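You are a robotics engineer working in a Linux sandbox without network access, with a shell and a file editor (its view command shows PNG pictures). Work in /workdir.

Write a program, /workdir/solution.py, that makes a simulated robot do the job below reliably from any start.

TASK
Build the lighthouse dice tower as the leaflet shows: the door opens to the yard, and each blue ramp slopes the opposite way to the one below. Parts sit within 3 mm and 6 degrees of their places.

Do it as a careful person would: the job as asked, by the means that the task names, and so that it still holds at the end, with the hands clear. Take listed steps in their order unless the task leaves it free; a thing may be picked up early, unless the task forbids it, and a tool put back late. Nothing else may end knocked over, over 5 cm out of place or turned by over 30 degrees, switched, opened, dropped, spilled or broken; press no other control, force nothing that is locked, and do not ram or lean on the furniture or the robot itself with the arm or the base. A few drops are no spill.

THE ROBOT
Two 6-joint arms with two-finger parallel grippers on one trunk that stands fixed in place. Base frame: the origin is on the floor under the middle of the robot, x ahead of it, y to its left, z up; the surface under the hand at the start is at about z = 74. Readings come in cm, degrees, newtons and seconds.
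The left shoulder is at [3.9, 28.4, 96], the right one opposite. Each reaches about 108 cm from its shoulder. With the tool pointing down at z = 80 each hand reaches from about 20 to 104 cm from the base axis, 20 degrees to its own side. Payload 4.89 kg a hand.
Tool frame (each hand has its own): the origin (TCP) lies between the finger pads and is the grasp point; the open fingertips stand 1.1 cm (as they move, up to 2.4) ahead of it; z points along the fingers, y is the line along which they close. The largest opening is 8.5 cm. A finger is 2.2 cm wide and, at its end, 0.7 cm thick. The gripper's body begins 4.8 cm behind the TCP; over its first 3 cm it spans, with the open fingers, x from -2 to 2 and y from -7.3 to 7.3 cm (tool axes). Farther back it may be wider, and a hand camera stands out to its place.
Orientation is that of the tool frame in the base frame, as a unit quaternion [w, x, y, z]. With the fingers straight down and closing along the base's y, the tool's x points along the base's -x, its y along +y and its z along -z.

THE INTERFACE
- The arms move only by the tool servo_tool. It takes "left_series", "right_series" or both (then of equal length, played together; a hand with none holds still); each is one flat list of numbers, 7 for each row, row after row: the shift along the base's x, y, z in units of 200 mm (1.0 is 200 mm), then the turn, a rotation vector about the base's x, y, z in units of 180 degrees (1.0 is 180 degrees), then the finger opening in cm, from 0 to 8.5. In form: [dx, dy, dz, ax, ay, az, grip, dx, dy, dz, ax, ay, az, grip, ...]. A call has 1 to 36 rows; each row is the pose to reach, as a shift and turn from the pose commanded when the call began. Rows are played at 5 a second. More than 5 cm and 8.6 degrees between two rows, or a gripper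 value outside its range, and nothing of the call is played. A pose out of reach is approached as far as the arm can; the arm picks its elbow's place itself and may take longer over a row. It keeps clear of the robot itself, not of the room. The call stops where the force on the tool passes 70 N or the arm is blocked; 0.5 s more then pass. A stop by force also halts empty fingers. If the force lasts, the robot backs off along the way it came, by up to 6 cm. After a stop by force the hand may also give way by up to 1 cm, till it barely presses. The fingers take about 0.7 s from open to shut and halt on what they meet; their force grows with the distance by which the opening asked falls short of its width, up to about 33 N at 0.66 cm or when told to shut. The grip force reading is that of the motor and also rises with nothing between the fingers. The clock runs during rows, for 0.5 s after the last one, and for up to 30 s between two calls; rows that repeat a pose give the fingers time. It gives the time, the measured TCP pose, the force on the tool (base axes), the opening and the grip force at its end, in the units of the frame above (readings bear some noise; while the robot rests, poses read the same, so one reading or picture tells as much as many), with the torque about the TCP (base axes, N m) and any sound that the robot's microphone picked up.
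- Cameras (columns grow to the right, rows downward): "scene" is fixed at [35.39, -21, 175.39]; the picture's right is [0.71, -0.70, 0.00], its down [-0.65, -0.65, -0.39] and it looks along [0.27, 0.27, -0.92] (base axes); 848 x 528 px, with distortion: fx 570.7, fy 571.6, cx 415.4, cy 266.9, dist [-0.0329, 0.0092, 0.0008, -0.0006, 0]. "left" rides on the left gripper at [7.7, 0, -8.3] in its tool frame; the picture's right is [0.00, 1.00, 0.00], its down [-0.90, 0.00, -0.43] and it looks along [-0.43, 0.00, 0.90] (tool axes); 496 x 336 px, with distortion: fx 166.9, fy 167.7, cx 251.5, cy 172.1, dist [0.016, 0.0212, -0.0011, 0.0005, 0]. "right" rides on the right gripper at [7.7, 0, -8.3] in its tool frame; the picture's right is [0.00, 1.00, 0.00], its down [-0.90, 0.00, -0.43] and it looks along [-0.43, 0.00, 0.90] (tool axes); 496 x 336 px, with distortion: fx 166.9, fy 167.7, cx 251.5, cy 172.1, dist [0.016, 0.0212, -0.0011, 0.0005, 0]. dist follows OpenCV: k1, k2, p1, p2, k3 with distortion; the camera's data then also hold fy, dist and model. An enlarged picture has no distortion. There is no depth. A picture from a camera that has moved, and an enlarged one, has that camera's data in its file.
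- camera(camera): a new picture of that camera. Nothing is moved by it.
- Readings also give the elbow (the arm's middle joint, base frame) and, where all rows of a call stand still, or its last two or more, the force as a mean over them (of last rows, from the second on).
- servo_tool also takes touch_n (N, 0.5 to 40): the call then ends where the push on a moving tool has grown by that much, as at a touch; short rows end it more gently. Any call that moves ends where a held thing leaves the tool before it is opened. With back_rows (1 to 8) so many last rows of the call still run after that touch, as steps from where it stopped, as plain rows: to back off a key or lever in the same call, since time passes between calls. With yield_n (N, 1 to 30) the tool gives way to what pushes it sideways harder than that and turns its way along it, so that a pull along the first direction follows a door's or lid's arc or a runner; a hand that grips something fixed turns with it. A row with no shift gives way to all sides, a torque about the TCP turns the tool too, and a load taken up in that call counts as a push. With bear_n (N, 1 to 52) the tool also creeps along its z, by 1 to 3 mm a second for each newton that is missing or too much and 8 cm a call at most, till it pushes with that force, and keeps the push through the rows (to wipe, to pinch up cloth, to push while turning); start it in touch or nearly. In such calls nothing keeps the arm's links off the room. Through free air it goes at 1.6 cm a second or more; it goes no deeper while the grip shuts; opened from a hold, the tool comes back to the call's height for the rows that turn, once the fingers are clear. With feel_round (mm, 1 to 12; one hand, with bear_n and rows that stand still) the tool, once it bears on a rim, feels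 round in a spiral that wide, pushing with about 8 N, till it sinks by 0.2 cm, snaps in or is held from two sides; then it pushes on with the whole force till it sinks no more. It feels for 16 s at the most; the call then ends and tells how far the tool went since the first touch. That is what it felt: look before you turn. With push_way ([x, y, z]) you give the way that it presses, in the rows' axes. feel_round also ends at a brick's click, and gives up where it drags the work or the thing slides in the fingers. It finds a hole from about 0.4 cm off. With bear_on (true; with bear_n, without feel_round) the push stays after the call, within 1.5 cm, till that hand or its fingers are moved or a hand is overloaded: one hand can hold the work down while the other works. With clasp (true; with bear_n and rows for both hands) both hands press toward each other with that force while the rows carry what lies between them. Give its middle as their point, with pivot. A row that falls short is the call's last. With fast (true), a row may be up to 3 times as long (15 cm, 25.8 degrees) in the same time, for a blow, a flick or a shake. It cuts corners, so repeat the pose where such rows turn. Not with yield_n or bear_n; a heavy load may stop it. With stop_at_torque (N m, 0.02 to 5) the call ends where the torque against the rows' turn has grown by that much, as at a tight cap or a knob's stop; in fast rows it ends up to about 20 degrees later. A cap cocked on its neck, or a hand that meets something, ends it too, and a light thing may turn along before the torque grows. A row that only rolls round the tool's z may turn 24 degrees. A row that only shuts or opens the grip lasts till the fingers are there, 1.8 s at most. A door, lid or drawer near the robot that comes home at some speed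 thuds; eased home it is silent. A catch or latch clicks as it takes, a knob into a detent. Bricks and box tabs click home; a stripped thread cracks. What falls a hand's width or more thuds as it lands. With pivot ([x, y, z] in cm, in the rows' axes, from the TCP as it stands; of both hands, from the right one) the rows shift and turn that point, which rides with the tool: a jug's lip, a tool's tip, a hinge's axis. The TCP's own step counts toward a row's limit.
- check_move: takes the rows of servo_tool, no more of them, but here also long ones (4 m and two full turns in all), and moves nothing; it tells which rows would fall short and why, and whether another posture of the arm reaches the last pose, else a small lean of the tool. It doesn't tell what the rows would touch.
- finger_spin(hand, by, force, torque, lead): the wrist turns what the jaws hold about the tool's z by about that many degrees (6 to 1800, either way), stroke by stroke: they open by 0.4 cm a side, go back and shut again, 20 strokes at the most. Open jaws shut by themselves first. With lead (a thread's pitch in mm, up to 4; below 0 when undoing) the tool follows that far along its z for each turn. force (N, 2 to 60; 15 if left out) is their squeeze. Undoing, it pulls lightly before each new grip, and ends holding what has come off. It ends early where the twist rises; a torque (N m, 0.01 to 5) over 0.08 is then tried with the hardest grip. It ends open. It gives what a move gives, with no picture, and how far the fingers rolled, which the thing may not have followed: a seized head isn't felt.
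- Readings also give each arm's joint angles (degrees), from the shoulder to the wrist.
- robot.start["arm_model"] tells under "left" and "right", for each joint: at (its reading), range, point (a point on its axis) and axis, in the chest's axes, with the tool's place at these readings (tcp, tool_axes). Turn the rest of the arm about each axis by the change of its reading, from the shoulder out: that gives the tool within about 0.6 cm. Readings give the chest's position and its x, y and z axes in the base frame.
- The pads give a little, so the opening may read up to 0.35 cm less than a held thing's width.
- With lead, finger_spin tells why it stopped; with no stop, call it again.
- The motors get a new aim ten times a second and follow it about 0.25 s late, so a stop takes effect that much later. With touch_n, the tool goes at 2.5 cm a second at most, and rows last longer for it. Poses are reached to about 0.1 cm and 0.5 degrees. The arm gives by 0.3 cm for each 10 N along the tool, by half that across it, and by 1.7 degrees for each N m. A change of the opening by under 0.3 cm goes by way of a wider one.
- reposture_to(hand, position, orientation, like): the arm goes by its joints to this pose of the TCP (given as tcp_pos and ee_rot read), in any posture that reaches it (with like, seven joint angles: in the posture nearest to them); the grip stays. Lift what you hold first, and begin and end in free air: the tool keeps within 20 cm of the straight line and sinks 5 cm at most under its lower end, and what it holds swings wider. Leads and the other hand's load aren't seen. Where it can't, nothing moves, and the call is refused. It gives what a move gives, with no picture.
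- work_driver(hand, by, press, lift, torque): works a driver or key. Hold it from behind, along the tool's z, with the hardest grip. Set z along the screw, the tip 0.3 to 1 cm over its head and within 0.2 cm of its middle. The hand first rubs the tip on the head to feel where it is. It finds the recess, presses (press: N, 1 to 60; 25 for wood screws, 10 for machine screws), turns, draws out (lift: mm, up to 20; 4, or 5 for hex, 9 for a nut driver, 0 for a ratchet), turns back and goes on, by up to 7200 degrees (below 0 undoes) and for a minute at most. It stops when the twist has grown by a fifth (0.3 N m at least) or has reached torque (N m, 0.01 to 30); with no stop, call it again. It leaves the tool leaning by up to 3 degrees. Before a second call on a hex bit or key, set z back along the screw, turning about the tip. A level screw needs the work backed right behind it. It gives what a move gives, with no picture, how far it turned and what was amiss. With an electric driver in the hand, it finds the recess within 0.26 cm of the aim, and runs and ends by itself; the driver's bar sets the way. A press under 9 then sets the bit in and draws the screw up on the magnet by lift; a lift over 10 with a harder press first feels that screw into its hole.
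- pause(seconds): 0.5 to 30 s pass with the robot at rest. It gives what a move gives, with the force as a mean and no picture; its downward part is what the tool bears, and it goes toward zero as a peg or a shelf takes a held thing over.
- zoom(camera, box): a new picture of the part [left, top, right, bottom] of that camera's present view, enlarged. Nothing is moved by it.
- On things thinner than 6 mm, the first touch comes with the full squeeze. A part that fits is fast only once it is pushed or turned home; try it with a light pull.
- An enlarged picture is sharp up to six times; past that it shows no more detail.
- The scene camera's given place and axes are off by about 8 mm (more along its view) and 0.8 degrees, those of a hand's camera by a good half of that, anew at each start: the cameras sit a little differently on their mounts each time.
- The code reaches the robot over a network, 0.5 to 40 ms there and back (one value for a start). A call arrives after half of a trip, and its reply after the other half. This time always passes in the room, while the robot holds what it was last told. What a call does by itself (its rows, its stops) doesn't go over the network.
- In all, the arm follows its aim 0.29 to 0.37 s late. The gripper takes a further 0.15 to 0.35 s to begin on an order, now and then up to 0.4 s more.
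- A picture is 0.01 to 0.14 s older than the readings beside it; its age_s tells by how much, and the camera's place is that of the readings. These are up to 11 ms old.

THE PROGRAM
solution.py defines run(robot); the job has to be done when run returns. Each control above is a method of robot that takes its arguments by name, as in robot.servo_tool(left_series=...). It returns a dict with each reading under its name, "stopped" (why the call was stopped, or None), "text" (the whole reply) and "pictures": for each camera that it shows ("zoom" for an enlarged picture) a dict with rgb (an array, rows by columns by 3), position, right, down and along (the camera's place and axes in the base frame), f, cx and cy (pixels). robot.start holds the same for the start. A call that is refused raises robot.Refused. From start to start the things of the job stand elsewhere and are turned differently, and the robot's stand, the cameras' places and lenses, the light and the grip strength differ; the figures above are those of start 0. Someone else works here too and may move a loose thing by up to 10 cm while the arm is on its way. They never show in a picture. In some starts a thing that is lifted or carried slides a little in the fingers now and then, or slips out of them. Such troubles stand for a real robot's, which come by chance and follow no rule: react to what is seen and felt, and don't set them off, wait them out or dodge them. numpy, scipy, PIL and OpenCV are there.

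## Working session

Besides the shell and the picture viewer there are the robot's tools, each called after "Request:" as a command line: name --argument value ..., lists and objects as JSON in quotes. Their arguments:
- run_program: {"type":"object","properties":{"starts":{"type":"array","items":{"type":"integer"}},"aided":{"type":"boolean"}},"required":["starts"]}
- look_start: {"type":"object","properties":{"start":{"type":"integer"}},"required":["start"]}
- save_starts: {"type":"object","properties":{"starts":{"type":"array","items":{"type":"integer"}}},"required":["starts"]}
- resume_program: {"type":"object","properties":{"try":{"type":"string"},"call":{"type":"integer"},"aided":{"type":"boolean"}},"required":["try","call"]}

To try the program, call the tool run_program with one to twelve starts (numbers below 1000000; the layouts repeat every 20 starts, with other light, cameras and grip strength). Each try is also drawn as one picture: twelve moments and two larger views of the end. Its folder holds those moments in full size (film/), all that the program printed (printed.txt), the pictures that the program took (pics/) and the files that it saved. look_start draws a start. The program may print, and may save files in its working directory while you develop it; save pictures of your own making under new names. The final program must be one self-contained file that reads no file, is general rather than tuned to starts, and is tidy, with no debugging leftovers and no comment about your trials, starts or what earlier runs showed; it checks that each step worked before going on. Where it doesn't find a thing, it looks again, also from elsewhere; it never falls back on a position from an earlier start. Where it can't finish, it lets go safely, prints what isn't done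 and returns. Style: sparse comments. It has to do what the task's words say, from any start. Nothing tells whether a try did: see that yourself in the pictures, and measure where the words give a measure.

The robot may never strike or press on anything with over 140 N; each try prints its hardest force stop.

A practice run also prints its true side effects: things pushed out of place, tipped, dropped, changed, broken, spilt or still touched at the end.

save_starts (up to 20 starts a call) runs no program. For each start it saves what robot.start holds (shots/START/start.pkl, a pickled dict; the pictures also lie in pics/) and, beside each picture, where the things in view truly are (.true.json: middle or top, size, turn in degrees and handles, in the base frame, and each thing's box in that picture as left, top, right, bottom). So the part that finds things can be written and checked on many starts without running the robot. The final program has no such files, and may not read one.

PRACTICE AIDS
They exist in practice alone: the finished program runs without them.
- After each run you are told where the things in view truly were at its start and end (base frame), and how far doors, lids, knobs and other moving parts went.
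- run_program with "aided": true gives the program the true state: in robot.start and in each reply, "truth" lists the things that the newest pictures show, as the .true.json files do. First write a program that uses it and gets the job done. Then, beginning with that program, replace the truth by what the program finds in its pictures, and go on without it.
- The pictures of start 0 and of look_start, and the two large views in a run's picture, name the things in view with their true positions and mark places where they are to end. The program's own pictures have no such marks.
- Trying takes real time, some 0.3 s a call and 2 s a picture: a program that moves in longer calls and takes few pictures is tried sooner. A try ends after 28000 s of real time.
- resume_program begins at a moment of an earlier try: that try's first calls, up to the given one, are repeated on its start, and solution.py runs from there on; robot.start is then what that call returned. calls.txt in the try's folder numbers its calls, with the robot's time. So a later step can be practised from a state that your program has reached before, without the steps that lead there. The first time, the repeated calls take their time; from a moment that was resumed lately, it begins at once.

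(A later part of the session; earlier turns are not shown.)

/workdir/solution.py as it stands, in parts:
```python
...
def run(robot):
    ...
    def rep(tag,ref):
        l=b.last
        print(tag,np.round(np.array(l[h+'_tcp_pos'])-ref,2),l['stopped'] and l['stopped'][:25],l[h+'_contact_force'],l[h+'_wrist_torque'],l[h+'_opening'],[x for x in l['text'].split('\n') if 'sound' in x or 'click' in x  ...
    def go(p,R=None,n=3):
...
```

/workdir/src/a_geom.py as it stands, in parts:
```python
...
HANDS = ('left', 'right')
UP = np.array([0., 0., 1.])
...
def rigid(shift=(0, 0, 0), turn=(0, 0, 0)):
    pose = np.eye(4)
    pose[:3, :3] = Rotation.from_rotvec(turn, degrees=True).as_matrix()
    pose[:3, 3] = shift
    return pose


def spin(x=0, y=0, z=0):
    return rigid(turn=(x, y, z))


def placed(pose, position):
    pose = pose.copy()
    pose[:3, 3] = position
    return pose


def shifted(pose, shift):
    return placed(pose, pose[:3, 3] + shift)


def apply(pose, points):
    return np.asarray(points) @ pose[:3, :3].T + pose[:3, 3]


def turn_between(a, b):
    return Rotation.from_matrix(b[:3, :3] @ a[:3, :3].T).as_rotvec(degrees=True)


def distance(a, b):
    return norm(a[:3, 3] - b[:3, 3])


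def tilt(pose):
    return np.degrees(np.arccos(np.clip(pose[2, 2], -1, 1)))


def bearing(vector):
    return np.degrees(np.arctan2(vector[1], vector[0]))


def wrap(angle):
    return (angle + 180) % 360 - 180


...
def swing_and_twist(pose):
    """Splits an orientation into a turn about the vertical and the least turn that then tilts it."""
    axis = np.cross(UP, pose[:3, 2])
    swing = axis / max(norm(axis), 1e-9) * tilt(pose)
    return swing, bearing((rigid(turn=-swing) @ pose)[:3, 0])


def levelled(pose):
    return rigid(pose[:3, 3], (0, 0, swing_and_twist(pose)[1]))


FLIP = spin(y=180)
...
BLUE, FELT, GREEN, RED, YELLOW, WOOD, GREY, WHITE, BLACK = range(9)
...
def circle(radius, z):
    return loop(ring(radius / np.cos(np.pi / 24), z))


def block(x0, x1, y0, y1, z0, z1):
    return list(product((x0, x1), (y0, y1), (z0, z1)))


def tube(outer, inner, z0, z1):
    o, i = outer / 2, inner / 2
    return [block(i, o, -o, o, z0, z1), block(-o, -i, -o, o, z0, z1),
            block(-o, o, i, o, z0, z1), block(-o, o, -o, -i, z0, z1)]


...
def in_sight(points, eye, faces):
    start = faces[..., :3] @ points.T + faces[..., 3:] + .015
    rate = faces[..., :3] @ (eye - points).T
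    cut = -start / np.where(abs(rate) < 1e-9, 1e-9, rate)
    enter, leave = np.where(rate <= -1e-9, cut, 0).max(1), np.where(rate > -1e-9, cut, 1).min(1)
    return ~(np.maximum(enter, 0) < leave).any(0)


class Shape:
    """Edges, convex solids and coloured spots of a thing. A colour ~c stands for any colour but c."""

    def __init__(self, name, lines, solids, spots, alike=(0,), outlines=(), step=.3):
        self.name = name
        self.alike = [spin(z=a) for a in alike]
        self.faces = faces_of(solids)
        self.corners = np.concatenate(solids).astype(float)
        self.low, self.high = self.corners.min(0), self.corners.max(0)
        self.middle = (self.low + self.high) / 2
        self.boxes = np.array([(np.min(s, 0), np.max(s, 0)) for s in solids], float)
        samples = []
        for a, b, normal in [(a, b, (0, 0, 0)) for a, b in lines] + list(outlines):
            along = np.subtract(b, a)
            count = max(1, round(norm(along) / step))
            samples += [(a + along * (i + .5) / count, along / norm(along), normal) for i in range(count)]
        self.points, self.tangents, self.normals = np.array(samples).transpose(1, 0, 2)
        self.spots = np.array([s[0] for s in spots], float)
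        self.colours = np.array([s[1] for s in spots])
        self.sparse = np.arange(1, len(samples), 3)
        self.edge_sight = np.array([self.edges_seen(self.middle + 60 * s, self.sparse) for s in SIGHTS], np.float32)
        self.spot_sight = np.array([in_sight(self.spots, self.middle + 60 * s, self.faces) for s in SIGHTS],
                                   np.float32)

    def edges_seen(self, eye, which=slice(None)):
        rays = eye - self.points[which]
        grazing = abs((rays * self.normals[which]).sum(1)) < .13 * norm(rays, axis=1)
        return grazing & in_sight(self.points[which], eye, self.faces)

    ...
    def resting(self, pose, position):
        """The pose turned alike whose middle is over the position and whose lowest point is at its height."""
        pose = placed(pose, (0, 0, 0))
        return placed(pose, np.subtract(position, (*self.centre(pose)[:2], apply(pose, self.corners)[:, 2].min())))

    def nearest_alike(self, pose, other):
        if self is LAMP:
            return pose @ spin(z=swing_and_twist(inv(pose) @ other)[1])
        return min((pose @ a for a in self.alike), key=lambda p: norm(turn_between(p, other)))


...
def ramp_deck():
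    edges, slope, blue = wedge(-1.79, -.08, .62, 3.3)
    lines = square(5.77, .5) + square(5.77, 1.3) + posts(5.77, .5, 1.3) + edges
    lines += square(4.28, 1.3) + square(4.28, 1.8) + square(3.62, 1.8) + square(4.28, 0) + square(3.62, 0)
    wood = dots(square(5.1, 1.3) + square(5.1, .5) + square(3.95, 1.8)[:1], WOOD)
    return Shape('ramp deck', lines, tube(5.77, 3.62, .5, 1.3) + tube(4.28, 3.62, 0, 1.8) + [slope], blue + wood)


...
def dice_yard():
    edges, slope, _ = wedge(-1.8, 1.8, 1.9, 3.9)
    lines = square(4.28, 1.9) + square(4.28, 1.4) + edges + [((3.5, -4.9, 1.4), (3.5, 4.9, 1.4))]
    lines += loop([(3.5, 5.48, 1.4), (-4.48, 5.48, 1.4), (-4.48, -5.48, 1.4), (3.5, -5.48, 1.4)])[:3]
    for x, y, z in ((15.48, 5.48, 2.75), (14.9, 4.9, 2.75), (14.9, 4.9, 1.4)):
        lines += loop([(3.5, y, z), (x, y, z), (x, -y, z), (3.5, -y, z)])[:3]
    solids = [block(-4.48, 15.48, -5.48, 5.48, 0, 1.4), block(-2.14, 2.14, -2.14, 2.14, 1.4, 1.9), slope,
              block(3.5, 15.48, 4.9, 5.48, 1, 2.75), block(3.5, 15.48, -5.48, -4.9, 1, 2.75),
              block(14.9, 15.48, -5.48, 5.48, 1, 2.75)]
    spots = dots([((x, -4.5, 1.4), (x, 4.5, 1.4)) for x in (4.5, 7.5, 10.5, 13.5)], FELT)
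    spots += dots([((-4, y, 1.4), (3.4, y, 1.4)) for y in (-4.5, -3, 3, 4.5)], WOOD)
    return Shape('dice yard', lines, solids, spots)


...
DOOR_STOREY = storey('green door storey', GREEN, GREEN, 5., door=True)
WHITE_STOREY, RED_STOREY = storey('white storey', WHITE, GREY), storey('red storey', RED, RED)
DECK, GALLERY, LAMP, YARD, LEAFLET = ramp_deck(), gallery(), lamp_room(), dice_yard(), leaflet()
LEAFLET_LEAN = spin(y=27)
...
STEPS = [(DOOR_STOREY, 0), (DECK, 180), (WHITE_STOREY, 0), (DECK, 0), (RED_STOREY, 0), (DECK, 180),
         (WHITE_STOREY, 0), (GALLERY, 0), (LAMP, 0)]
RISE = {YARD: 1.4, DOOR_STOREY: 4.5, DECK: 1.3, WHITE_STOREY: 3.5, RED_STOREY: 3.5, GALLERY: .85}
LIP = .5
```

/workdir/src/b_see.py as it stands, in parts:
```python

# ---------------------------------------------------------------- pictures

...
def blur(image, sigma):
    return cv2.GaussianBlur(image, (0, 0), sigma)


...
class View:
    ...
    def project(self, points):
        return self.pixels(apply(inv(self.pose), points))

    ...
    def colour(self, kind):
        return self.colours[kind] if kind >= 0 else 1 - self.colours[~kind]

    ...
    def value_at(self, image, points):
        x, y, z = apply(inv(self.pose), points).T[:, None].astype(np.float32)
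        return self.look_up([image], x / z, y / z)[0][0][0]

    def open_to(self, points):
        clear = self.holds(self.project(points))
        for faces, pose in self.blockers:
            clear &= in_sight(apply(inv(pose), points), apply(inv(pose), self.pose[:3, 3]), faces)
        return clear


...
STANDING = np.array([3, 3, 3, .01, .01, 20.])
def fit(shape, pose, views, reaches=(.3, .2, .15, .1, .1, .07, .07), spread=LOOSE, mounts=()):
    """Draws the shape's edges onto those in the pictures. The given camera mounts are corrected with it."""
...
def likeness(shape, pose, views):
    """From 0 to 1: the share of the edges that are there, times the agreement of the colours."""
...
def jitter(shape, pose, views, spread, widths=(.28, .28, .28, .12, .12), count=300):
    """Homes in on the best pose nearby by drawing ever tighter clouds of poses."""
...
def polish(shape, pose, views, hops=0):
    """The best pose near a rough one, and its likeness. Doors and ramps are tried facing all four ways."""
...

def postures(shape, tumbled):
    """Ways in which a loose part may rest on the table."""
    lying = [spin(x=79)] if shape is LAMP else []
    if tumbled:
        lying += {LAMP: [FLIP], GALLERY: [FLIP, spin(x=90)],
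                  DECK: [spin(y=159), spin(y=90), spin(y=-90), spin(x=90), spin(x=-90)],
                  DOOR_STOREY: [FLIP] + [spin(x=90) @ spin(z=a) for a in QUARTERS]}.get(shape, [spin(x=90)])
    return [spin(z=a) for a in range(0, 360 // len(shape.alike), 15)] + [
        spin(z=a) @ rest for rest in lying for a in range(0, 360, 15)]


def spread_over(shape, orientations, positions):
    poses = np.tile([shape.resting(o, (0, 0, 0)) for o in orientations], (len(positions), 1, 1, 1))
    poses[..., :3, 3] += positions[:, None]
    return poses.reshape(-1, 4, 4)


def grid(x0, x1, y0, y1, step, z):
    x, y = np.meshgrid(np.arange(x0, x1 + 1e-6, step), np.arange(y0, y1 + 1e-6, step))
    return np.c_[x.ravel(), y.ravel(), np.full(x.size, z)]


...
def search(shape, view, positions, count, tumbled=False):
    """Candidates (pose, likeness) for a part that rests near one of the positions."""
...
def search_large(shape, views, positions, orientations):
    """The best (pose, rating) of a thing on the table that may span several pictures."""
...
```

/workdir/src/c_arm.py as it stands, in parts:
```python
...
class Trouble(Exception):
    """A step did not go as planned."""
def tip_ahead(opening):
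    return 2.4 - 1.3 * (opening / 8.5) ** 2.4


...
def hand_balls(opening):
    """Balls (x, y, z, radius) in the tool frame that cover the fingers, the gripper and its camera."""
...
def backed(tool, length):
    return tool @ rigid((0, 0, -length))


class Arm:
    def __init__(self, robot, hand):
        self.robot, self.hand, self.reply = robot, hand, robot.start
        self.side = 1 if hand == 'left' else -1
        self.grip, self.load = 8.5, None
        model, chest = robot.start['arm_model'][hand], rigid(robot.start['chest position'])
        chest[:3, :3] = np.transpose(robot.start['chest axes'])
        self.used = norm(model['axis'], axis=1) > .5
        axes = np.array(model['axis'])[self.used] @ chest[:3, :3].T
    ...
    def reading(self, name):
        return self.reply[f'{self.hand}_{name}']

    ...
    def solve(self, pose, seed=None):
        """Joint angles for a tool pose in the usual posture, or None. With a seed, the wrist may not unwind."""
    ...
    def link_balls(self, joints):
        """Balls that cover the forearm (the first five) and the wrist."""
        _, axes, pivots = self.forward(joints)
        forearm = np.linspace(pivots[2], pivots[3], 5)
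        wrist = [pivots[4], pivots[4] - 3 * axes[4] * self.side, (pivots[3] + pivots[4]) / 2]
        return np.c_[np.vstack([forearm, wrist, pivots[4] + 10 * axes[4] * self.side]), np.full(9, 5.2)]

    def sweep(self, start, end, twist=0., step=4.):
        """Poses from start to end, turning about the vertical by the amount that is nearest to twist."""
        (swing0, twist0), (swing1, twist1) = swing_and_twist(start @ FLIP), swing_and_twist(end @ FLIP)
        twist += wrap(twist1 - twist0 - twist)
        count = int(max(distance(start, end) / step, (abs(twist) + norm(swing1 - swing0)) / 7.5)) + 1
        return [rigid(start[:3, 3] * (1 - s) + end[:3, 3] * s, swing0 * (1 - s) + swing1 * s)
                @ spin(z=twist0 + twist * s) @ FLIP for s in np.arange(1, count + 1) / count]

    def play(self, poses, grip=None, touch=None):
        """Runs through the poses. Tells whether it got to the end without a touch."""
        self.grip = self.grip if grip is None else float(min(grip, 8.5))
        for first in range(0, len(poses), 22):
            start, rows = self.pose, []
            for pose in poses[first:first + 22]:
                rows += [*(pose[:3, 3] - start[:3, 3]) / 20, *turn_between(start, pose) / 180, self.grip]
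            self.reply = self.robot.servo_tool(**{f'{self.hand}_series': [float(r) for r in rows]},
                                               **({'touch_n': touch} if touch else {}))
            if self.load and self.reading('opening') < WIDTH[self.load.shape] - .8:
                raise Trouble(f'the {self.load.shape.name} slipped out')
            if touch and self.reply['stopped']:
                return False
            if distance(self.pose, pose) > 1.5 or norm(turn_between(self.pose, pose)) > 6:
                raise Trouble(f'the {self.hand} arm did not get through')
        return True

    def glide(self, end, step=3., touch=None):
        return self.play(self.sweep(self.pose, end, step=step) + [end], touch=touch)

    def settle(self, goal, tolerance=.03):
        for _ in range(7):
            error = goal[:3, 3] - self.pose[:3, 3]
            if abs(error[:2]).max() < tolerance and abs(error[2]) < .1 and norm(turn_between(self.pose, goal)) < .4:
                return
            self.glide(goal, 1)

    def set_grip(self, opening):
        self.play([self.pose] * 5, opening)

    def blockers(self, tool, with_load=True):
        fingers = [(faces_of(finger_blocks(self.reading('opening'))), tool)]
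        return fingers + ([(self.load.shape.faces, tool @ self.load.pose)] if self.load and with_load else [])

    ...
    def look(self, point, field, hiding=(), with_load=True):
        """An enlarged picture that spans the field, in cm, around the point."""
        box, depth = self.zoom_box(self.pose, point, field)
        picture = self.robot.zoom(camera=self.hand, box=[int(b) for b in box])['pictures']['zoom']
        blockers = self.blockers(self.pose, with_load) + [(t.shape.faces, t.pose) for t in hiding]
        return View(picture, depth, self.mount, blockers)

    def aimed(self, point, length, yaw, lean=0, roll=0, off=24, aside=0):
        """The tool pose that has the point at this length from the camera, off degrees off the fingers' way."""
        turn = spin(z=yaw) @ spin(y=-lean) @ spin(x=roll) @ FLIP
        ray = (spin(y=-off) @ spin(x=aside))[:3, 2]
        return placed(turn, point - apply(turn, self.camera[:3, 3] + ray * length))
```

```bash
cd /workdir; python3 - <<'E'
s=open('src/a_geom.py').read()
s=s.replace("""        self.boxes = np.array([(np.min(s, 0), np.max(s, 0)) for s in solids], float)
""","""        self.boxes = np.array([(np.min(s, 0), np.max(s, 0)) for s in bulk or [self.corners]], float)
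""").replace("alike=(0,), outlines=(), step=.3):","alike=(0,), outlines=(), bulk=None, step=.3):")
s=s.replace("""    return Shape('ramp deck', lines, tube(5.77, 3.62, .5, 1.3) + tube(4.28, 3.62, 0, 1.8) + [slope], blue + wood)""",
"""    solids = tube(5.77, 3.62, .5, 1.3) + tube(4.28, 3.62, 0, 1.8) + [slope]
    bulk = [block(-2.9, 2.9, -2.9, 2.9, 0, 1.3), block(-2.15, 2.15, -2.15, 2.15, 0, 3.3)]
    return Shape('ramp deck', lines, solids, blue + wood, bulk=bulk)""")
s=s.replace("return Shape('dice yard', lines, solids, spots)","return Shape('dice yard', lines, solids, spots, bulk=solids)")
s=s.replace("LIP = .5\n","WIDTH = {DOOR_STOREY: 5.2, WHITE_STOREY: 5.2, RED_STOREY: 5.2, DECK: 5.8, GALLERY: 6., LAMP: 5.2}\nLIP = .5\n")
s+='''

class Thing:
    def __init__(self, shape, pose):
        self.shape, self.pose = shape, pose

    @property
    def centre(self):
        return self.shape.centre(self.pose)

    def gap(self, balls):
        local = apply(inv(self.pose), balls[:, :3])[:, None]
        beyond = np.maximum(self.shape.boxes[:, 0] - local, local - self.shape.boxes[:, 1])
        return (norm(beyond.clip(0), axis=2) + beyond.max(2).clip(None, 0) - balls[:, 3:]).min()
'''
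open('src/a_geom.py','w').write(s)
s=open('src/c_arm.py').read()
a=s.index('    def sweep(');b=s.index('    def play(')
s=s[:a]+s[b:]
s=s.replace('''class Arm:''','''def sweep(start, end, step, stations=(), twist=0.):
    """Poses from start to end by way of stations (position, share of the turn). It twists the way nearer to twist."""
    (swing0, twist0), (swing1, twist1) = swing_and_twist(start @ FLIP), swing_and_twist(end @ FLIP)
    twist += wrap(twist1 - twist0 - twist)
    marks, poses = [np.r_[m] for m in ((start[:3, 3], 0), *stations, (end[:3, 3], 1))], []
    for a, b in zip(marks, marks[1:]):
        count = int(max(norm((b - a)[:3]) / step, (abs(twist) + norm(swing1 - swing0)) * (b - a)[3] / 7.5)) + 1
        poses += [rigid(m[:3], swing0 + (swing1 - swing0) * m[3]) @ spin(z=twist0 + twist * m[3]) @ FLIP
                  for m in np.linspace(a, b, count + 1)[1:]]
        poses.append(poses[-1])
    return poses


class Arm:''')
s=s.replace("return self.play(self.sweep(self.pose, end, step=step) + [end], touch=touch)","return self.play(sweep(self.pose, end, step), touch=touch)")
open('src/c_arm.py','w').write(s)
E
cat > src/d_task.py <<'E'


# ---------------------------------------------------------------- planning

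def grasp(shape, face, lean):
    """The tool's pose in the frame of the part that it holds."""
    drop = abs(np.cos(np.radians(lean))) + 1.1 * abs(np.sin(np.radians(lean)))
    height = {DECK: .3 + drop, GALLERY: .5 + drop, LAMP: 4.7}.get(shape, shape.high[2] - 1.6)
    return backed(rigid(UP * height, (0, 0, face)) @ spin(y=lean) @ FLIP, tip_ahead(WIDTH[shape]) - 1)


def open_for(shape):
    return WIDTH[shape] + 1.8


def common_hold(first, second):
    """The cheapest (cost, arm, face, lean) that suits a part in both of two places, or None."""
    both = [(first[key][0] + second[key][0], key[0], first[key][1], key[1]) for key in first if key in second]
    return min(both, key=lambda hold: hold[0], default=None)


class Room:
    """What is known of the table, and how the arms can move over it."""

    def __init__(self, robot):
        self.robot = robot
        self.arms = [Arm(robot, hand) for hand in HANDS]
        self.table = 74.
        self.tower, self.loose, self.fixtures, self.overviews = [], [], [], []

    def other(self, arm):
        return self.arms[arm is self.arms[0]]

    def clearance(self, arm, tool, opening, skip=(), seed=None):
        """Joint angles for a tool pose, and the least gap between the arm with its load and anything else."""
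        joints = arm.solve(tool, seed)
        if joints is None:
            return None, -9
        hand, links = hand_balls(opening), arm.link_balls(joints)
        hand[:, :3] = apply(tool, hand[:, :3])
        balls = np.vstack([hand, links])
        floor = balls[:, 2] - balls[:, 3] - self.table - 1.5 * (balls[:, 3] > 1)
        own = norm(hand[:, None, :3] - links[:5, :3], axis=2) - hand[:, 3:] - links[:5, 3]
        if floor.min() < 0 or own.min() < 0:
            return joints, -9
        if arm.load and arm.load not in skip:
            shape = arm.load.shape
            hull = apply(tool @ arm.load.pose, list(product(*zip(shape.low, shape.middle, shape.high))))
            balls = np.vstack([balls, np.c_[hull, np.zeros(len(hull))]])
        things = self.tower + self.loose + self.fixtures
        return joints, min((t.gap(balls) for t in things if t not in skip), default=9)

    def strain(self, arm, tool, shape, skip=(), steepest=62):
        """What it costs to take or leave a part with the tool at this pose; infinite where it can't be done."""
        slant, skip = tilt(tool @ FLIP), (*skip, arm.load)
        if slant > steepest or abs(tool[2, 1]) > .45:
            return np.inf
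        joints, least = self.clearance(arm, tool, WIDTH[shape], skip)
        for pose in (tool, backed(tool, 3), backed(tool, 6), backed(tool, 9), shifted(tool, UP * 4),
                     shifted(tool, UP * 8)):
            if least < .1:
                return np.inf
            least = min(least, self.clearance(arm, pose, open_for(shape), skip, joints)[1])
        if least < .1:
            return np.inf
        return (slant / 15) ** 1.5 + 3 * max(0, 1.5 - least) + (joints[5] / 140) ** 2 + max(0, 50 - joints[2]) / 12

    def holds(self, shape, pose, skip=(), steepest=62):
        """The best (cost, face) for each arm, lean and set of like faces."""
        found, period = {}, 360 // len(shape.alike)
        for arm, face, lean in product(self.arms, range(0, 360, min(period, 90)), range(-165, 181, 15)):
            cost = self.strain(arm, pose @ grasp(shape, face, lean), shape, skip, steepest) + (lean / 45) ** 2
            if cost < found.get((arm, lean, face % period), (np.inf,))[0]:
                found[arm, lean, face % period] = cost, face
        return found

    def free_spots(self, near):
        """Places of bare table, well away from all things and from each other, the handiest first."""
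        spots = grid(34, 84, -34, 34, 2, self.table)
        bare = np.zeros(len(spots))
        for view in self.overviews:
            size = int(10 * view.scale * view.shrink) | 1
            wood = cv2.erode(blur(view.colour(WOOD), 2), np.ones((size, size), np.uint8), borderValue=0)
            bare = np.maximum(bare, view.value_at(wood, spots))
        things = self.tower + self.loose + self.fixtures
        gaps = np.array([min(t.gap(np.array([[*s, 0]])) for t in things) for s in spots + UP])
        cost = norm(spots[:, :2] - (46, 0), axis=1) + .3 * norm(spots - near, axis=1) - 2 * gaps.clip(0, 10)
        cost += 100 * (bare < .3) + 200 * (gaps < 6)
        chosen = []
        for spot in spots[np.argsort(cost)]:
            if len(chosen) < 3 and all(norm(spot - other) > 9 for other in chosen):
                chosen.append(spot)
        return chosen

    def plan(self, part, seat):
        """(cost, arm, face, lean, stopover): the hold on a part, and where to set it down first, if at all."""
        shape = part.shape
        here, there = self.holds(shape, part.pose, [part]), self.holds(shape, seat, [part], 47)
        if common_hold(here, there):
            return (*common_hold(here, there), None)
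        for spot in self.free_spots(part.centre) if here and there else []:
            onward = [there]
            for rests in ([spin(z=a) for a in range(0, 360 // len(shape.alike), 45)],
                          [spin(z=a) @ rest for rest in on_its_side(shape) for a in range(0, 360, 45)]):
                stops = [(pose, self.holds(shape, pose, [part])) for pose in (shape.resting(r, spot) for r in rests)]
                stops = [(pose, holds, min((h[0] for h in (common_hold(holds, o) for o in onward) if h), default=None))
                         for pose, holds in stops]
                stops = [stop for stop in stops if stop[2] is not None]
                ways = [(hold[0] + rest + 20, *hold[1:], pose) for pose, holds, rest in stops
                        for hold in [common_hold(here, holds)] if hold]
                if ways:
                    return min(ways, key=lambda way: way[0])
                onward += [stop[1] for stop in stops]
        return None

    def detours(self, arm, start, end):
        top, way = max(start[2], end[2]), (start - end)[:2]
        if not arm.load:
            yield []
        elif end[2] > start[2] + 2 and norm(way) > 13:
            near = end[:2] + way * 12 / norm(way)
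            yield [((*near, start[2]), 1), ((*near, end[2]), 1)]
        for pull, rise in product((0, .15, .3), (0, 4, 9, 15, 22)):
            if top + rise < 118:
                a, b = (p[:2] + pull * ((20, 42 * arm.side) - p[:2]) for p in (start, end))
                yield [((*a, top + rise), pull), ((*b, top + rise), 1 - pull)]

    def route(self, arm, goal, opening):
        """A clear run of poses from where the arm is to the goal, or None."""
        start, (target, room) = arm.pose, self.clearance(arm, goal, opening)
        if room < .05:
            return None
        twist = (target - arm.joints)[[0, 5]] @ arm.axes[[0, 5], 2]
        leaving = self.clearance(arm, start, opening, seed=arm.joints)[1]
        for stations in self.detours(arm, start[:3, 3], goal[:3, 3]):
            joints = arm.joints
            for pose in sweep(start, goal, 2, stations, twist):
                joints, gap = self.clearance(arm, pose, opening, seed=joints)
                needed = min(1.3, leaving - .1 + .2 * distance(pose, start), room - .1 + .2 * distance(pose, goal))
                if joints is None or gap < needed:
                    break
            else:
                return sweep(start, goal, 3.5 if arm.load else 4.5, stations, twist)
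        return None

    def go(self, arm, goals, opening=None):
        """Takes the arm to the first of the goals to which there is a way."""
        for goal in goals:
            poses = self.route(arm, goal, arm.reading('opening') if opening is None else opening)
            if poses:
                return arm.play(poses, opening)
        raise Trouble(f'no clear way for the {arm.hand} arm')

    def park(self, arm):
        rest = placed(FLIP, (44, 50 * arm.side, self.table + 36))
        if distance(arm.pose, rest) > 1:
            self.go(arm, [rest])

    def visit(self, arm, goals, opening=None):
        self.park(self.other(arm))
        self.go(arm, goals, opening)


# ---------------------------------------------------------------- the job

SURE, PLAUSIBLE = .42, .33
NUDGES = [(0, 0), (0, 0), (.08, 0), (-.08, 0), (0, .08), (0, -.08), (0, 0), (.1, .1), (-.1, -.1), (.1, -.1),
          (-.1, .1), (0, 0), (.18, 0), (-.18, 0), (0, .18), (0, -.18)]


class Builder(Room):
    def __init__(self, robot):
        super().__init__(robot)
        self.ghosts, self.refused, self.surveys, self.calibrated = [], [], 0, False

    @property
    def steps_left(self):
        return STEPS[max(len(self.tower), 1) - 1:]

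    def seat(self):
        """Where the next part belongs: on the tower's top as last seen, turned as the leaflet shows."""
        top, shape_and_turn = self.tower[-1], self.steps_left[0]
        wanted = bearing(self.tower[0].pose[:, 0]) + shape_and_turn[1]
        turn = 90 * round(wrap(wanted - bearing(top.pose[:, 0])) / 90)
        return levelled(top.pose) @ rigid(UP * RISE[top.shape], (0, 0, turn))

    def survey(self):
        """Pictures of the whole table from above, from other places each time."""
        along, across = ((0, 23), (-6, 11), (5, 34), (-3, 0))[self.surveys % 4]
        self.surveys += 1
        views = []
        for arm in self.arms:
            for x, ahead in ((42, 44), (58, 66), (74, 88)):
                y = across * arm.side
                self.visit(arm, [placed(FLIP, (x + along - back, y, self.table + 38)) for back in (0, 5, 10, 20)], 8.5)
                views.append(arm.look((ahead + along, y, self.table + 1), (62, 42), self.tower[1:]))
        self.overviews += views
        return views

    def find_yard(self, views):
        positions = grid(34, 100, -44, 44, 1.2, self.table)
        felt = np.max([v.value_at(blur(v.colour(FELT), 5 * v.scale * v.shrink), positions) for v in views], 0)
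        pose, rating = search_large(YARD, views, positions[felt > .04], [spin(z=a) for a in range(0, 360, 12)])
        if rating < .35:
            raise Trouble('the dice yard is not in sight')
        return levelled(pose)

    def find_leaflet(self, views):
        facing = [spin(z=a) @ LEAFLET_LEAN for a in range(-36, 37, 6)]
        pose, rating = search_large(LEAFLET, views, grid(60, 110, -40, 40, 1.5, self.table), facing)
        if rating > .25:
            self.fixtures = [Thing(LEAFLET, pose)]

    def calibrate(self, overviews):
        """Finds how the hand cameras sit, from pictures of the yard from several sides."""
        yard, close = self.tower[0], []
        for arm in self.arms[::-1]:
            views = []
            for yaw, lean, roll, off, length in ((0, 0, 0, 12, 34), (0, 30, 0, 22, 26), (0, 0, 25 * arm.side, 24, 27),
                                                 (80, 0, 0, 20, 28), (-80, 0, 0, 20, 28)):
                self.visit(arm, [arm.aimed(yard.centre, length + more, yaw * part, lean + tip, roll, off)
                                 for part, tip, more in product((1, .6), (0, 15), (0, 6))])
                views.append(arm.look(yard.centre, 25))
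            pose = fit(YARD, jitter(YARD, yard.pose, views[:1], (.7, .7, .7, 0, 0, 2)), views[:1], spread=STANDING)
            for count in (2, 3, 5):
                pose = fit(YARD, pose, views[:count], (1, 1, .7, .5, .4, .3, .2), STANDING, [arm.mount])
            close += views
        pose = fit(YARD, pose, close + overviews, (.5, .4, .3, .3, .2, .2, .15, .1, .1, .07), STANDING,
                   [arm.mount for arm in self.arms])
        if sorted(likeness(YARD, pose, [view]) for view in close)[1] < PLAUSIBLE:
            for arm in self.arms:
                arm.mount[:] = np.eye(4)
            raise Trouble('the pictures of the yard do not agree')
        yard.pose, self.table, self.calibrated = levelled(pose), pose[2, 3], True

    def credit(self, thing, score, others):
        """A candidate's score, cut where something else is known to be."""
        ball = np.array([[*thing.centre, 0]])
        if any(norm(thing.centre - t.centre) < 3.5 for t in others) or any(t.gap(ball) < 1 for t in self.fixtures):
            return 0
        if norm((thing.centre - self.tower[0].pose[:3, 3])[:2]) < 4 or thing.centre[2] < self.table - .5:
            return 0
        score *= .7 if self.tower[0].gap(ball * (1, 1, 0, 0) + (0, 0, self.table + 1, 0)) < 0 else 1
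        return score * .8 ** sum(g.shape is thing.shape and norm(g.centre - thing.centre) < 3 for g in self.ghosts)

    def take_stock(self, views, tumbled):
        needed = [shape for shape, _ in self.steps_left]
        positions = grid(24, 108, -56, 56, .6, self.table + .45)
        found = [(Thing(shape, pose), score) for view, shape in product(views, dict.fromkeys(needed))
                 for pose, score in search(shape, view, positions, needed.count(shape) + 2, tumbled)]
        self.loose = []
        for thing, score in sorted(found, key=lambda f: -self.credit(*f, [])):
            if thing.shape in needed and self.credit(thing, score, self.loose) > PLAUSIBLE:
                needed.remove(thing.shape)
                self.loose.append(thing)

    def get_bearings(self):
        for arm in self.arms:
            arm.glide(placed(arm.pose, (*arm.pose[:2, 3], max(arm.pose[2, 3], self.table + 34))), 4.5)
        views = self.survey()
        self.tower = [Thing(YARD, self.find_yard(views))]
        self.find_leaflet(views)
        self.calibrate(views)
        self.take_stock(views, False)

    def look_around(self, arm, shape, point):
        """Looks for a part within a hand's span of where it should be."""
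        way = bearing(point - arm.pivots[0])
        self.visit(arm, [arm.aimed(point, 34, way + yaw, lean, off=16)
                         for lean, yaw in product((0, 15, 30), (0, 60, -60))], 8.5)
        view = arm.look(point, 38, self.tower[1:])
        positions = grid(point[0] - 16, point[0] + 16, point[1] - 16, point[1] + 16, .6, self.table + .45)
        found = [(Thing(shape, pose), score) for pose, score in search(shape, view, positions, 4, True)]
        thing, score = max(found, key=lambda f: self.credit(*f, self.loose), default=(None, 0))
        if thing and self.credit(thing, score, self.loose) > SURE:
            self.loose.append(thing)

    def inspect(self, arm, part):
        """A close look at a loose part. Tells whether it is still about where it was."""
        pose, score = polish(part.shape, part.pose, [arm.look(part.centre, 11)], 14)
        if score < SURE:
            self.loose.remove(part)
            self.ghosts.append(part)
            self.look_around(arm, part.shape, part.centre)
            return False
        part.pose = part.shape.nearest_alike(pose, part.pose)
        return True

    def choose(self, shape):
        """The part to take next, with its plan."""
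        plans = []
        for part in sorted((p for p in self.loose if p.shape is shape), key=lambda p: distance(p.pose, self.seat())):
            if shape is LAMP and tilt(part.pose) > 8:
                part.pose = part.pose @ spin(z=bearing(part.pose[2]))
            plan = self.plan(part, self.seat())
            if plan:
                plans.append((plan[0] + distance(part.pose, self.seat()) / 4, part, *plan[1:]))
            if plan and plan[0] < 10:
                break
        if not plans:
            raise Trouble(f'no way to take the {shape.name}')
        return min(plans, key=lambda plan: plan[0])[1:]

    def pick(self, arm, part, hold):
        """Takes the part and lifts it. Tells whether it was where the plan had it."""
        shape, planned = part.shape, part.pose @ hold
        self.visit(arm, [backed(planned, 9)], open_for(shape))
        if not self.inspect(arm, part):
            return False
        tool = part.pose @ hold
        if (distance(tool, planned) > 1.5 or norm(turn_between(tool, planned)) > 12
                or self.strain(arm, tool, shape, [part]) == np.inf):
            return False
        arm.glide(backed(tool, 6))
        if not arm.glide(backed(tool, .6), .5, touch=4) or not arm.glide(tool, .2, touch=4):
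            if distance(arm.pose, tool) > .5:
                arm.glide(backed(arm.pose, 6))
                raise Trouble(f'the fingers met something on the way to the {shape.name}')
        arm.set_grip(0)
        if abs(arm.reading('opening') - WIDTH[shape]) > .4:
            arm.set_grip(max(open_for(shape), arm.reading('opening') + 1))
            arm.glide(backed(arm.pose, 7))
            raise Trouble(f'the fingers did not close on the {shape.name}')
        self.loose.remove(part)
        arm.load = Thing(shape, inv(arm.pose) @ part.pose)
        arm.load.pose[1, 3] -= arm.load.centre[1]
        arm.glide(shifted(arm.pose, UP * 7.5), 1.5)
        self.look_in_hand(arm, 8)
        return True

    def look_in_hand(self, arm, hops=2):
        load, tool = arm.load, arm.pose
        view = arm.look(apply(tool, load.centre), 10, with_load=False)
        expected = tool @ load.pose
        pose = fit(load.shape, expected, [view])
        best = pose, likeness(load.shape, pose, [view])
        best = max(best, polish(load.shape, expected, [view], hops), key=lambda found: found[1])
        for slide, turn in product((1, -.7, 2), (0, 20, -20)):
            if best[1] < SURE:
                start = tool @ rigid((0, 0, slide), (0, turn, 0)) @ load.pose
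                best = max(best, polish(load.shape, start, [view], hops), key=lambda found: found[1])
        if best[1] < PLAUSIBLE:
            raise Trouble(f'the {load.shape.name} cannot be made out in the hand')
        load.pose = inv(tool) @ load.shape.nearest_alike(best[0], expected)

    def let_go(self, arm):
        thing = Thing(arm.load.shape, arm.pose @ arm.load.pose)
        arm.load = None
        arm.set_grip(open_for(thing.shape))
        arm.glide(backed(arm.pose, 7), 1.5)
        return thing

    def set_down(self, arm, rests):
        shape = arm.load.shape
        tools = [rest @ alike @ inv(arm.load.pose) for rest in rests for alike in shape.alike]
        costs = [self.strain(arm, shifted(tool, UP * .4), shape, steepest=70) for tool in tools]
        self.visit(arm, [shifted(tools[k], UP * 5) for k in np.argsort(costs) if costs[k] < np.inf])
        above = arm.pose
        if arm.glide(shifted(above, -UP * 4), .5, touch=3):
            arm.glide(shifted(above, -UP * 6.2), .15, touch=3)
        self.loose.append(self.let_go(arm))

    def sight_tower(self, arm, tool):
        """Measures the tower's top from beside the place where the load will go."""
        top = self.tower[-1]
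        points, above = apply(top.pose, top.shape.points), top.shape.high[2] - RISE[top.shape] + 1.6
        near = norm(points - self.seat()[:3, 3], axis=1) < 4.5
        back = np.cross(tool[:3, 1], UP)
        ranked = []
        for rise, far, side in product((0, 3, 7), (4, 6, 8, 10, -4), (0, 7, -7)):
            pose = shifted(tool, UP * (above + rise) + back * far + tool[:3, 1] * side)
            camera = pose @ arm.camera
            local = apply(inv(camera), points)
            seen = (abs(local[:, :2]) < local[:, 2:] * (1.1, .85)).all(1)
            for faces, at in arm.blockers(pose):
                seen &= in_sight(apply(inv(at), points), apply(inv(at), camera[:3, 3]), faces)
            ranked.append((seen[near].mean() - .012 * distance(pose, tool), pose))
        self.visit(arm, [pose for _, pose in sorted(ranked, key=lambda r: -r[0])])
        view = arm.look(self.seat()[:3, 3], 13 if top.shape is YARD else 10, self.tower[-2:-1])
        starts = top.pose, jitter(top.shape, top.pose, [view], (.4, .4, .05, 0, 0, 2))
        fits = [fit(top.shape, start, [view], spread=(3, 3, .1, .01, .01, 20)) for start in starts]
        pose, score = max(((p, likeness(top.shape, p, [view])) for p in fits), key=lambda found: found[1])
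        if score < SURE or abs(pose[2, 3] - top.pose[2, 3]) > .3:
            raise Trouble('the top of the tower is not where it was')
        top.pose = levelled(pose)
        return above

    def insert(self, arm):
        """Sets the load onto the tower, feeling whether it goes all the way down."""
        shape = arm.load.shape
        costs = [self.strain(arm, self.seat() @ a @ inv(arm.load.pose), shape, steepest=55) for a in shape.alike]
        if min(costs) == np.inf:
            raise Trouble(f'the {shape.name} cannot be set on as it is held')
        alike = shape.alike[np.argmin(costs)]

        def tool(height, nudge=(0, 0)):
            return shifted(self.seat() @ alike @ inv(arm.load.pose), (*nudge, height))

        for attempt, nudge in enumerate(NUDGES):
            if attempt != 1 and not any(nudge):
                above = self.sight_tower(arm, tool(0))
                self.look_in_hand(arm)
                arm.glide(tool(above))
                if not arm.glide(tool(LIP + .5), .4, touch=3):
                    arm.glide(shifted(arm.pose, UP * .8))
            self.look_in_hand(arm)
            if arm.pose[2, 3] < tool(LIP + .2)[2, 3]:
                arm.glide(placed(arm.pose, (*arm.pose[:2, 3], tool(LIP + .3)[2, 3])))
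            arm.settle(tool(LIP + .3, nudge))
            arm.glide(shifted(arm.pose, -UP * (LIP + .7)), .12, touch=2.5)
            if arm.pose[2, 3] - tool(0)[2, 3] < .25:
                return
            arm.glide(shifted(arm.pose, UP * .5), .25)
            if attempt + 1 == len(NUDGES) or attempt and not any(NUDGES[attempt + 1]):
                arm.glide(shifted(arm.pose, UP * (above - .9)), 1)
        raise Trouble(f'the {shape.name} does not go on')

    def confirm(self, arm, thing, seat, below):
        """Looks whether a part sits on its seat. If it is seen to sit askew, it counts as loose."""
        view = arm.look(thing.centre, 11, [below])
        pose = fit(thing.shape, thing.pose, [view])
        pose, score = max((pose, likeness(thing.shape, pose, [view])), polish(thing.shape, thing.pose, [view], 6),
                          key=lambda found: found[1])
        pose = thing.shape.nearest_alike(pose, seat)
        if score > SURE and abs(pose[:3, 3] - seat[:3, 3]).max() < .22 and norm(turn_between(pose, seat)) < 4:
            thing.pose = placed(levelled(pose), (*pose[:2, 3], seat[2, 3]))
            return True
        if score > SURE:
            self.loose.append(Thing(thing.shape, pose))
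        return False

    def advance(self):
        """Brings the next part onto the tower, or one move nearer to it."""
        shape = self.steps_left[0][0]
        if all(part.shape is not shape for part in self.loose):
            self.take_stock(self.survey(), True)
            if all(part.shape is not shape for part in self.loose):
                raise Trouble(f'the {shape.name} is not in sight')
        part, arm, face, lean, stopover = self.choose(shape)
        if not self.pick(arm, part, grasp(shape, face, lean)):
            return
        if stopover is not None:
            return self.set_down(arm, [stopover])
        self.insert(arm)
        seat, thing = self.seat(), self.let_go(arm)
        if not self.confirm(arm, thing, seat, self.tower[-1]):
            raise Trouble(f'the {shape.name} does not sit right')
        self.tower.append(thing)

    def free_hands(self):
        for arm in self.arms:
            if arm.load and arm.reading('opening') < WIDTH[arm.load.shape] - .8:
                shape, arm.load = arm.load.shape, None
                arm.set_grip(8.5)
                self.look_around(arm, shape, np.r_[arm.pose[:2, 3], self.table + 2])
            if arm.load:
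                held = arm.pose @ arm.load.pose
                turns = [spin(z=a) for a in range(0, 360, 45)] if tilt(held) < 40 else [held]
                self.set_down(arm, [arm.load.shape.resting(turn, spot)
                                    for spot in self.free_spots(held[:3, 3]) for turn in turns])

    def work(self):
        fault, troubles = None, 0
        for _ in range(90):
            if not self.steps_left or troubles > 20:
                break
            try:
                self.free_hands()
                self.advance() if self.calibrated else self.get_bearings()
            except (Trouble, self.robot.Refused) as trouble:
                fault, troubles = trouble, troubles + 1
        for arm in self.arms:
            self.park(arm)
        if self.steps_left:
            print(f'Not done ({fault}); still to be set on:', ', '.join(shape.name for shape, _ in self.steps_left))


def run(robot):
    Builder(robot).work()
E
python3 - <<'E'
s=open('/workdir/src/b_see.py').read()
a=s.index('def postures');b=s.index('def spread_over')
s=s[:a]+'''def on_its_side(shape):
    if shape in (DECK, GALLERY):
        return []
    return [spin(y=79 if shape is LAMP else 90) @ spin(z=a) for a in range(0, 360 // len(shape.alike), 90)]


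def postures(shape, tumbled):
    """Ways in which a loose part may rest on the table."""
    lying = on_its_side(shape) if tumbled or shape is LAMP else []
    if tumbled:
        lying += {LAMP: [FLIP], DOOR_STOREY: [FLIP], GALLERY: [FLIP, spin(y=90)],
                  DECK: [spin(y=159), spin(y=90), spin(y=-90), spin(x=90), spin(x=-90)]}.get(shape, [])
    upright = [spin(z=a) for a in range(0, 360 // len(shape.alike), 15)]
    return upright + [spin(z=a) @ rest for rest in lying for a in range(0, 360, 15)]


'''+s[b:]
open('/workdir/src/b_see.py','w').write(s)
E
cat > src/z_debug.py <<'E'


# ======== development only
import time as _time, traceback as _tb, pickle as _pk, os as _os
np.set_printoptions(suppress=True, precision=2, linewidth=200)
cv2.setNumThreads(1)
_log = open('log.txt', 'w'); _S = dict(clock=0, n=0, truth={}, calls=0, views=[])
def L(*a): print(f"[{_S['calls']:3d} {_S['clock']:6.1f} {_time.process_time():5.0f}]", *a, file=_log, flush=True)
def _fmt(p): return f'{p[:3,3]} yaw {swing_and_twist(p)[1]:.1f} tilt {tilt(p):.1f}'
def _draw(view, items, tag):
    im = np.ascontiguousarray(np.clip((view.image[..., ::-1] / 255) ** .75 * 270, 0, 255).astype(np.uint8))
    for sh, p in items:
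        W = apply(p, sh.points); ok = sh.edges_seen(apply(inv(p), view.pose[:3, 3])) & view.open_to(W)
        for u in view.project(W[ok]): cv2.circle(im, tuple(np.round(u * 8).astype(int).tolist()), 7, (0, 255, 255), -1, cv2.LINE_AA, 3)
    cv2.putText(im, f"{_S['calls']} {tag}", (4, 16), 0, .5, (255, 0, 255), 1, cv2.LINE_AA)
    cv2.imwrite(f"o{_S['calls']:03d}_{tag.split()[0]}.jpg", im)
class _Spy:
    def __init__(s, r): s.r = r; s.start = r.start; s.Refused = r.Refused
    def __getattr__(s, k):
        def call(**kw):
            _S['calls'] += 1
            o = getattr(s.r, k)(**kw)
            _S['clock'] = o.get('clock', _S['clock'])
            if o.get('truth'): _S['truth'] = o['truth']
            if k == 'zoom': _S['pic'] = o['pictures']['zoom']
            if o.get('stopped') and 'touch_n' not in kw: L('STOPPED', o['stopped'])
            for l in o.get('text', '').split('\n'):
                if 'sound' in l or 'heard' in l: L('SOUND', l)
            return o
        return call
def _true(c):
    t = [o for o in _S['truth'] if 'size' in o and norm(np.subtract(o['centre'], c)) < 2.5]
    return f"true {t[0]['name']} d={c - t[0]['centre']} yaw {t[0]['yaw']} tilt {t[0]['tilt']}" if t else ''
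def _wrap(cls, name, after=None, before=None):
    f = getattr(cls, name)
    def g(self, *a, **k):
        if before: before(self, *a, **k)
        try: r = f(self, *a, **k)
        except Exception as e:
            if not getattr(e, 'told', 0): e.told = 1; L('TROUBLE in', name, repr(e))
            raise
        if after: after(self, r, *a, **k)
        return r
    setattr(cls, name, g)
def _seen(tag, sh, p):
    v = _S['view']; l = likeness(sh, p, [v]); _draw(v, [(sh, p)], f'{tag} {l:.2f}')
    _S['views'].append((_S['calls'], tag, sh.name, p, _S['pic'], v.focal / v.scale, v.mount.copy(), v.blockers))
    return f'like {l:.2f} {_true(sh.centre(p))}'
_wrap(Arm, 'look', lambda s, r, *a, **k: _S.update(view=r))
_wrap(Arm, 'play', lambda s, r, poses, grip=None, touch=None: touch and not r and L('  touch at', s.pose[:3, 3], 'short', distance(s.pose, poses[-1]).round(2), s.reading('contact_force')))
_wrap(Arm, 'settle', lambda s, r, g, *a: L('  settled', (s.pose[:3, 3] - g[:3, 3]).round(3).tolist(), turn_between(g, s.pose)))
_wrap(Builder, 'calibrate', lambda s, r, *a: L('calibrated', _fmt(s.tower[0].pose), [(m.mount[:3, 3], turn_between(np.eye(4), m.mount)) for m in s.arms], [_fmt(f.pose) for f in s.fixtures]))
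_wrap(Builder, 'take_stock', lambda s, r, *a: [L('stock', t.shape.name, _fmt(t.pose)) for t in s.loose])
_wrap(Builder, 'choose', lambda s, r, sh: L('CHOSE', sh.name, _fmt(r[0].pose), r[1].hand, r[2:4], r[4] is not None and _fmt(r[4])))
_wrap(Builder, 'inspect', lambda s, r, arm, p: L(' inspect', r, _fmt(p.pose), _seen('inspect', p.shape, p.pose)))
_wrap(Builder, 'look_around', lambda s, r, arm, sh, p: L(' around', sh.name, p, [(t.shape.name, _fmt(t.pose)) for t in s.loose[-1:]], _draw(_S['view'], [(t.shape, t.pose) for t in s.loose], 'around')))
_wrap(Builder, 'look_in_hand', lambda s, r, arm, *a: L(' inhand', arm.load.centre.round(3).tolist(), _fmt(FLIP @ arm.load.pose), arm.reading('opening'), _seen('hand', arm.load.shape, arm.pose @ arm.load.pose)))
_wrap(Builder, 'sight_tower', lambda s, r, arm, t: L(' tower', _fmt(s.tower[-1].pose), 'moved', (s.tower[-1].pose - _S['top'])[:3, 3], _seen('tower', s.tower[-1].shape, s.tower[-1].pose)), lambda s, *a: _S.update(top=s.tower[-1].pose))
_wrap(Builder, 'insert', lambda s, r, arm: L(' INSERTED', ((arm.pose @ arm.load.pose)[:3, 3] - s.seat()[:3, 3]), 'q', arm.joints))
_wrap(Builder, 'confirm', lambda s, r, arm, t, seat, b: L(' confirm', r, t.pose[:3, 3] - seat[:3, 3], _seen('confirm', t.shape, t.pose if r or not s.loose else s.loose[-1].pose)))
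for _n in ('advance', 'get_bearings', 'free_hands', 'park'): _wrap(Builder, _n)
_run = run
def run(robot):
    try: _run(_Spy(robot))
    except BaseException: L(_tb.format_exc()); raise
    finally: L('END'); _pk.dump(_S['views'], open('views.pkl', 'wb'))
E
cat > mk.sh <<'E'
#!/bin/sh
cd /workdir
if [ "$1" = final ]; then cat src/[a-y]_*.py > solution.py; else cat src/*.py > solution.py; fi
python3 -m py_compile solution.py && wc -l solution.py
E
chmod +x mk.sh; ./mk.sh
```

```text
1282 solution.py
```

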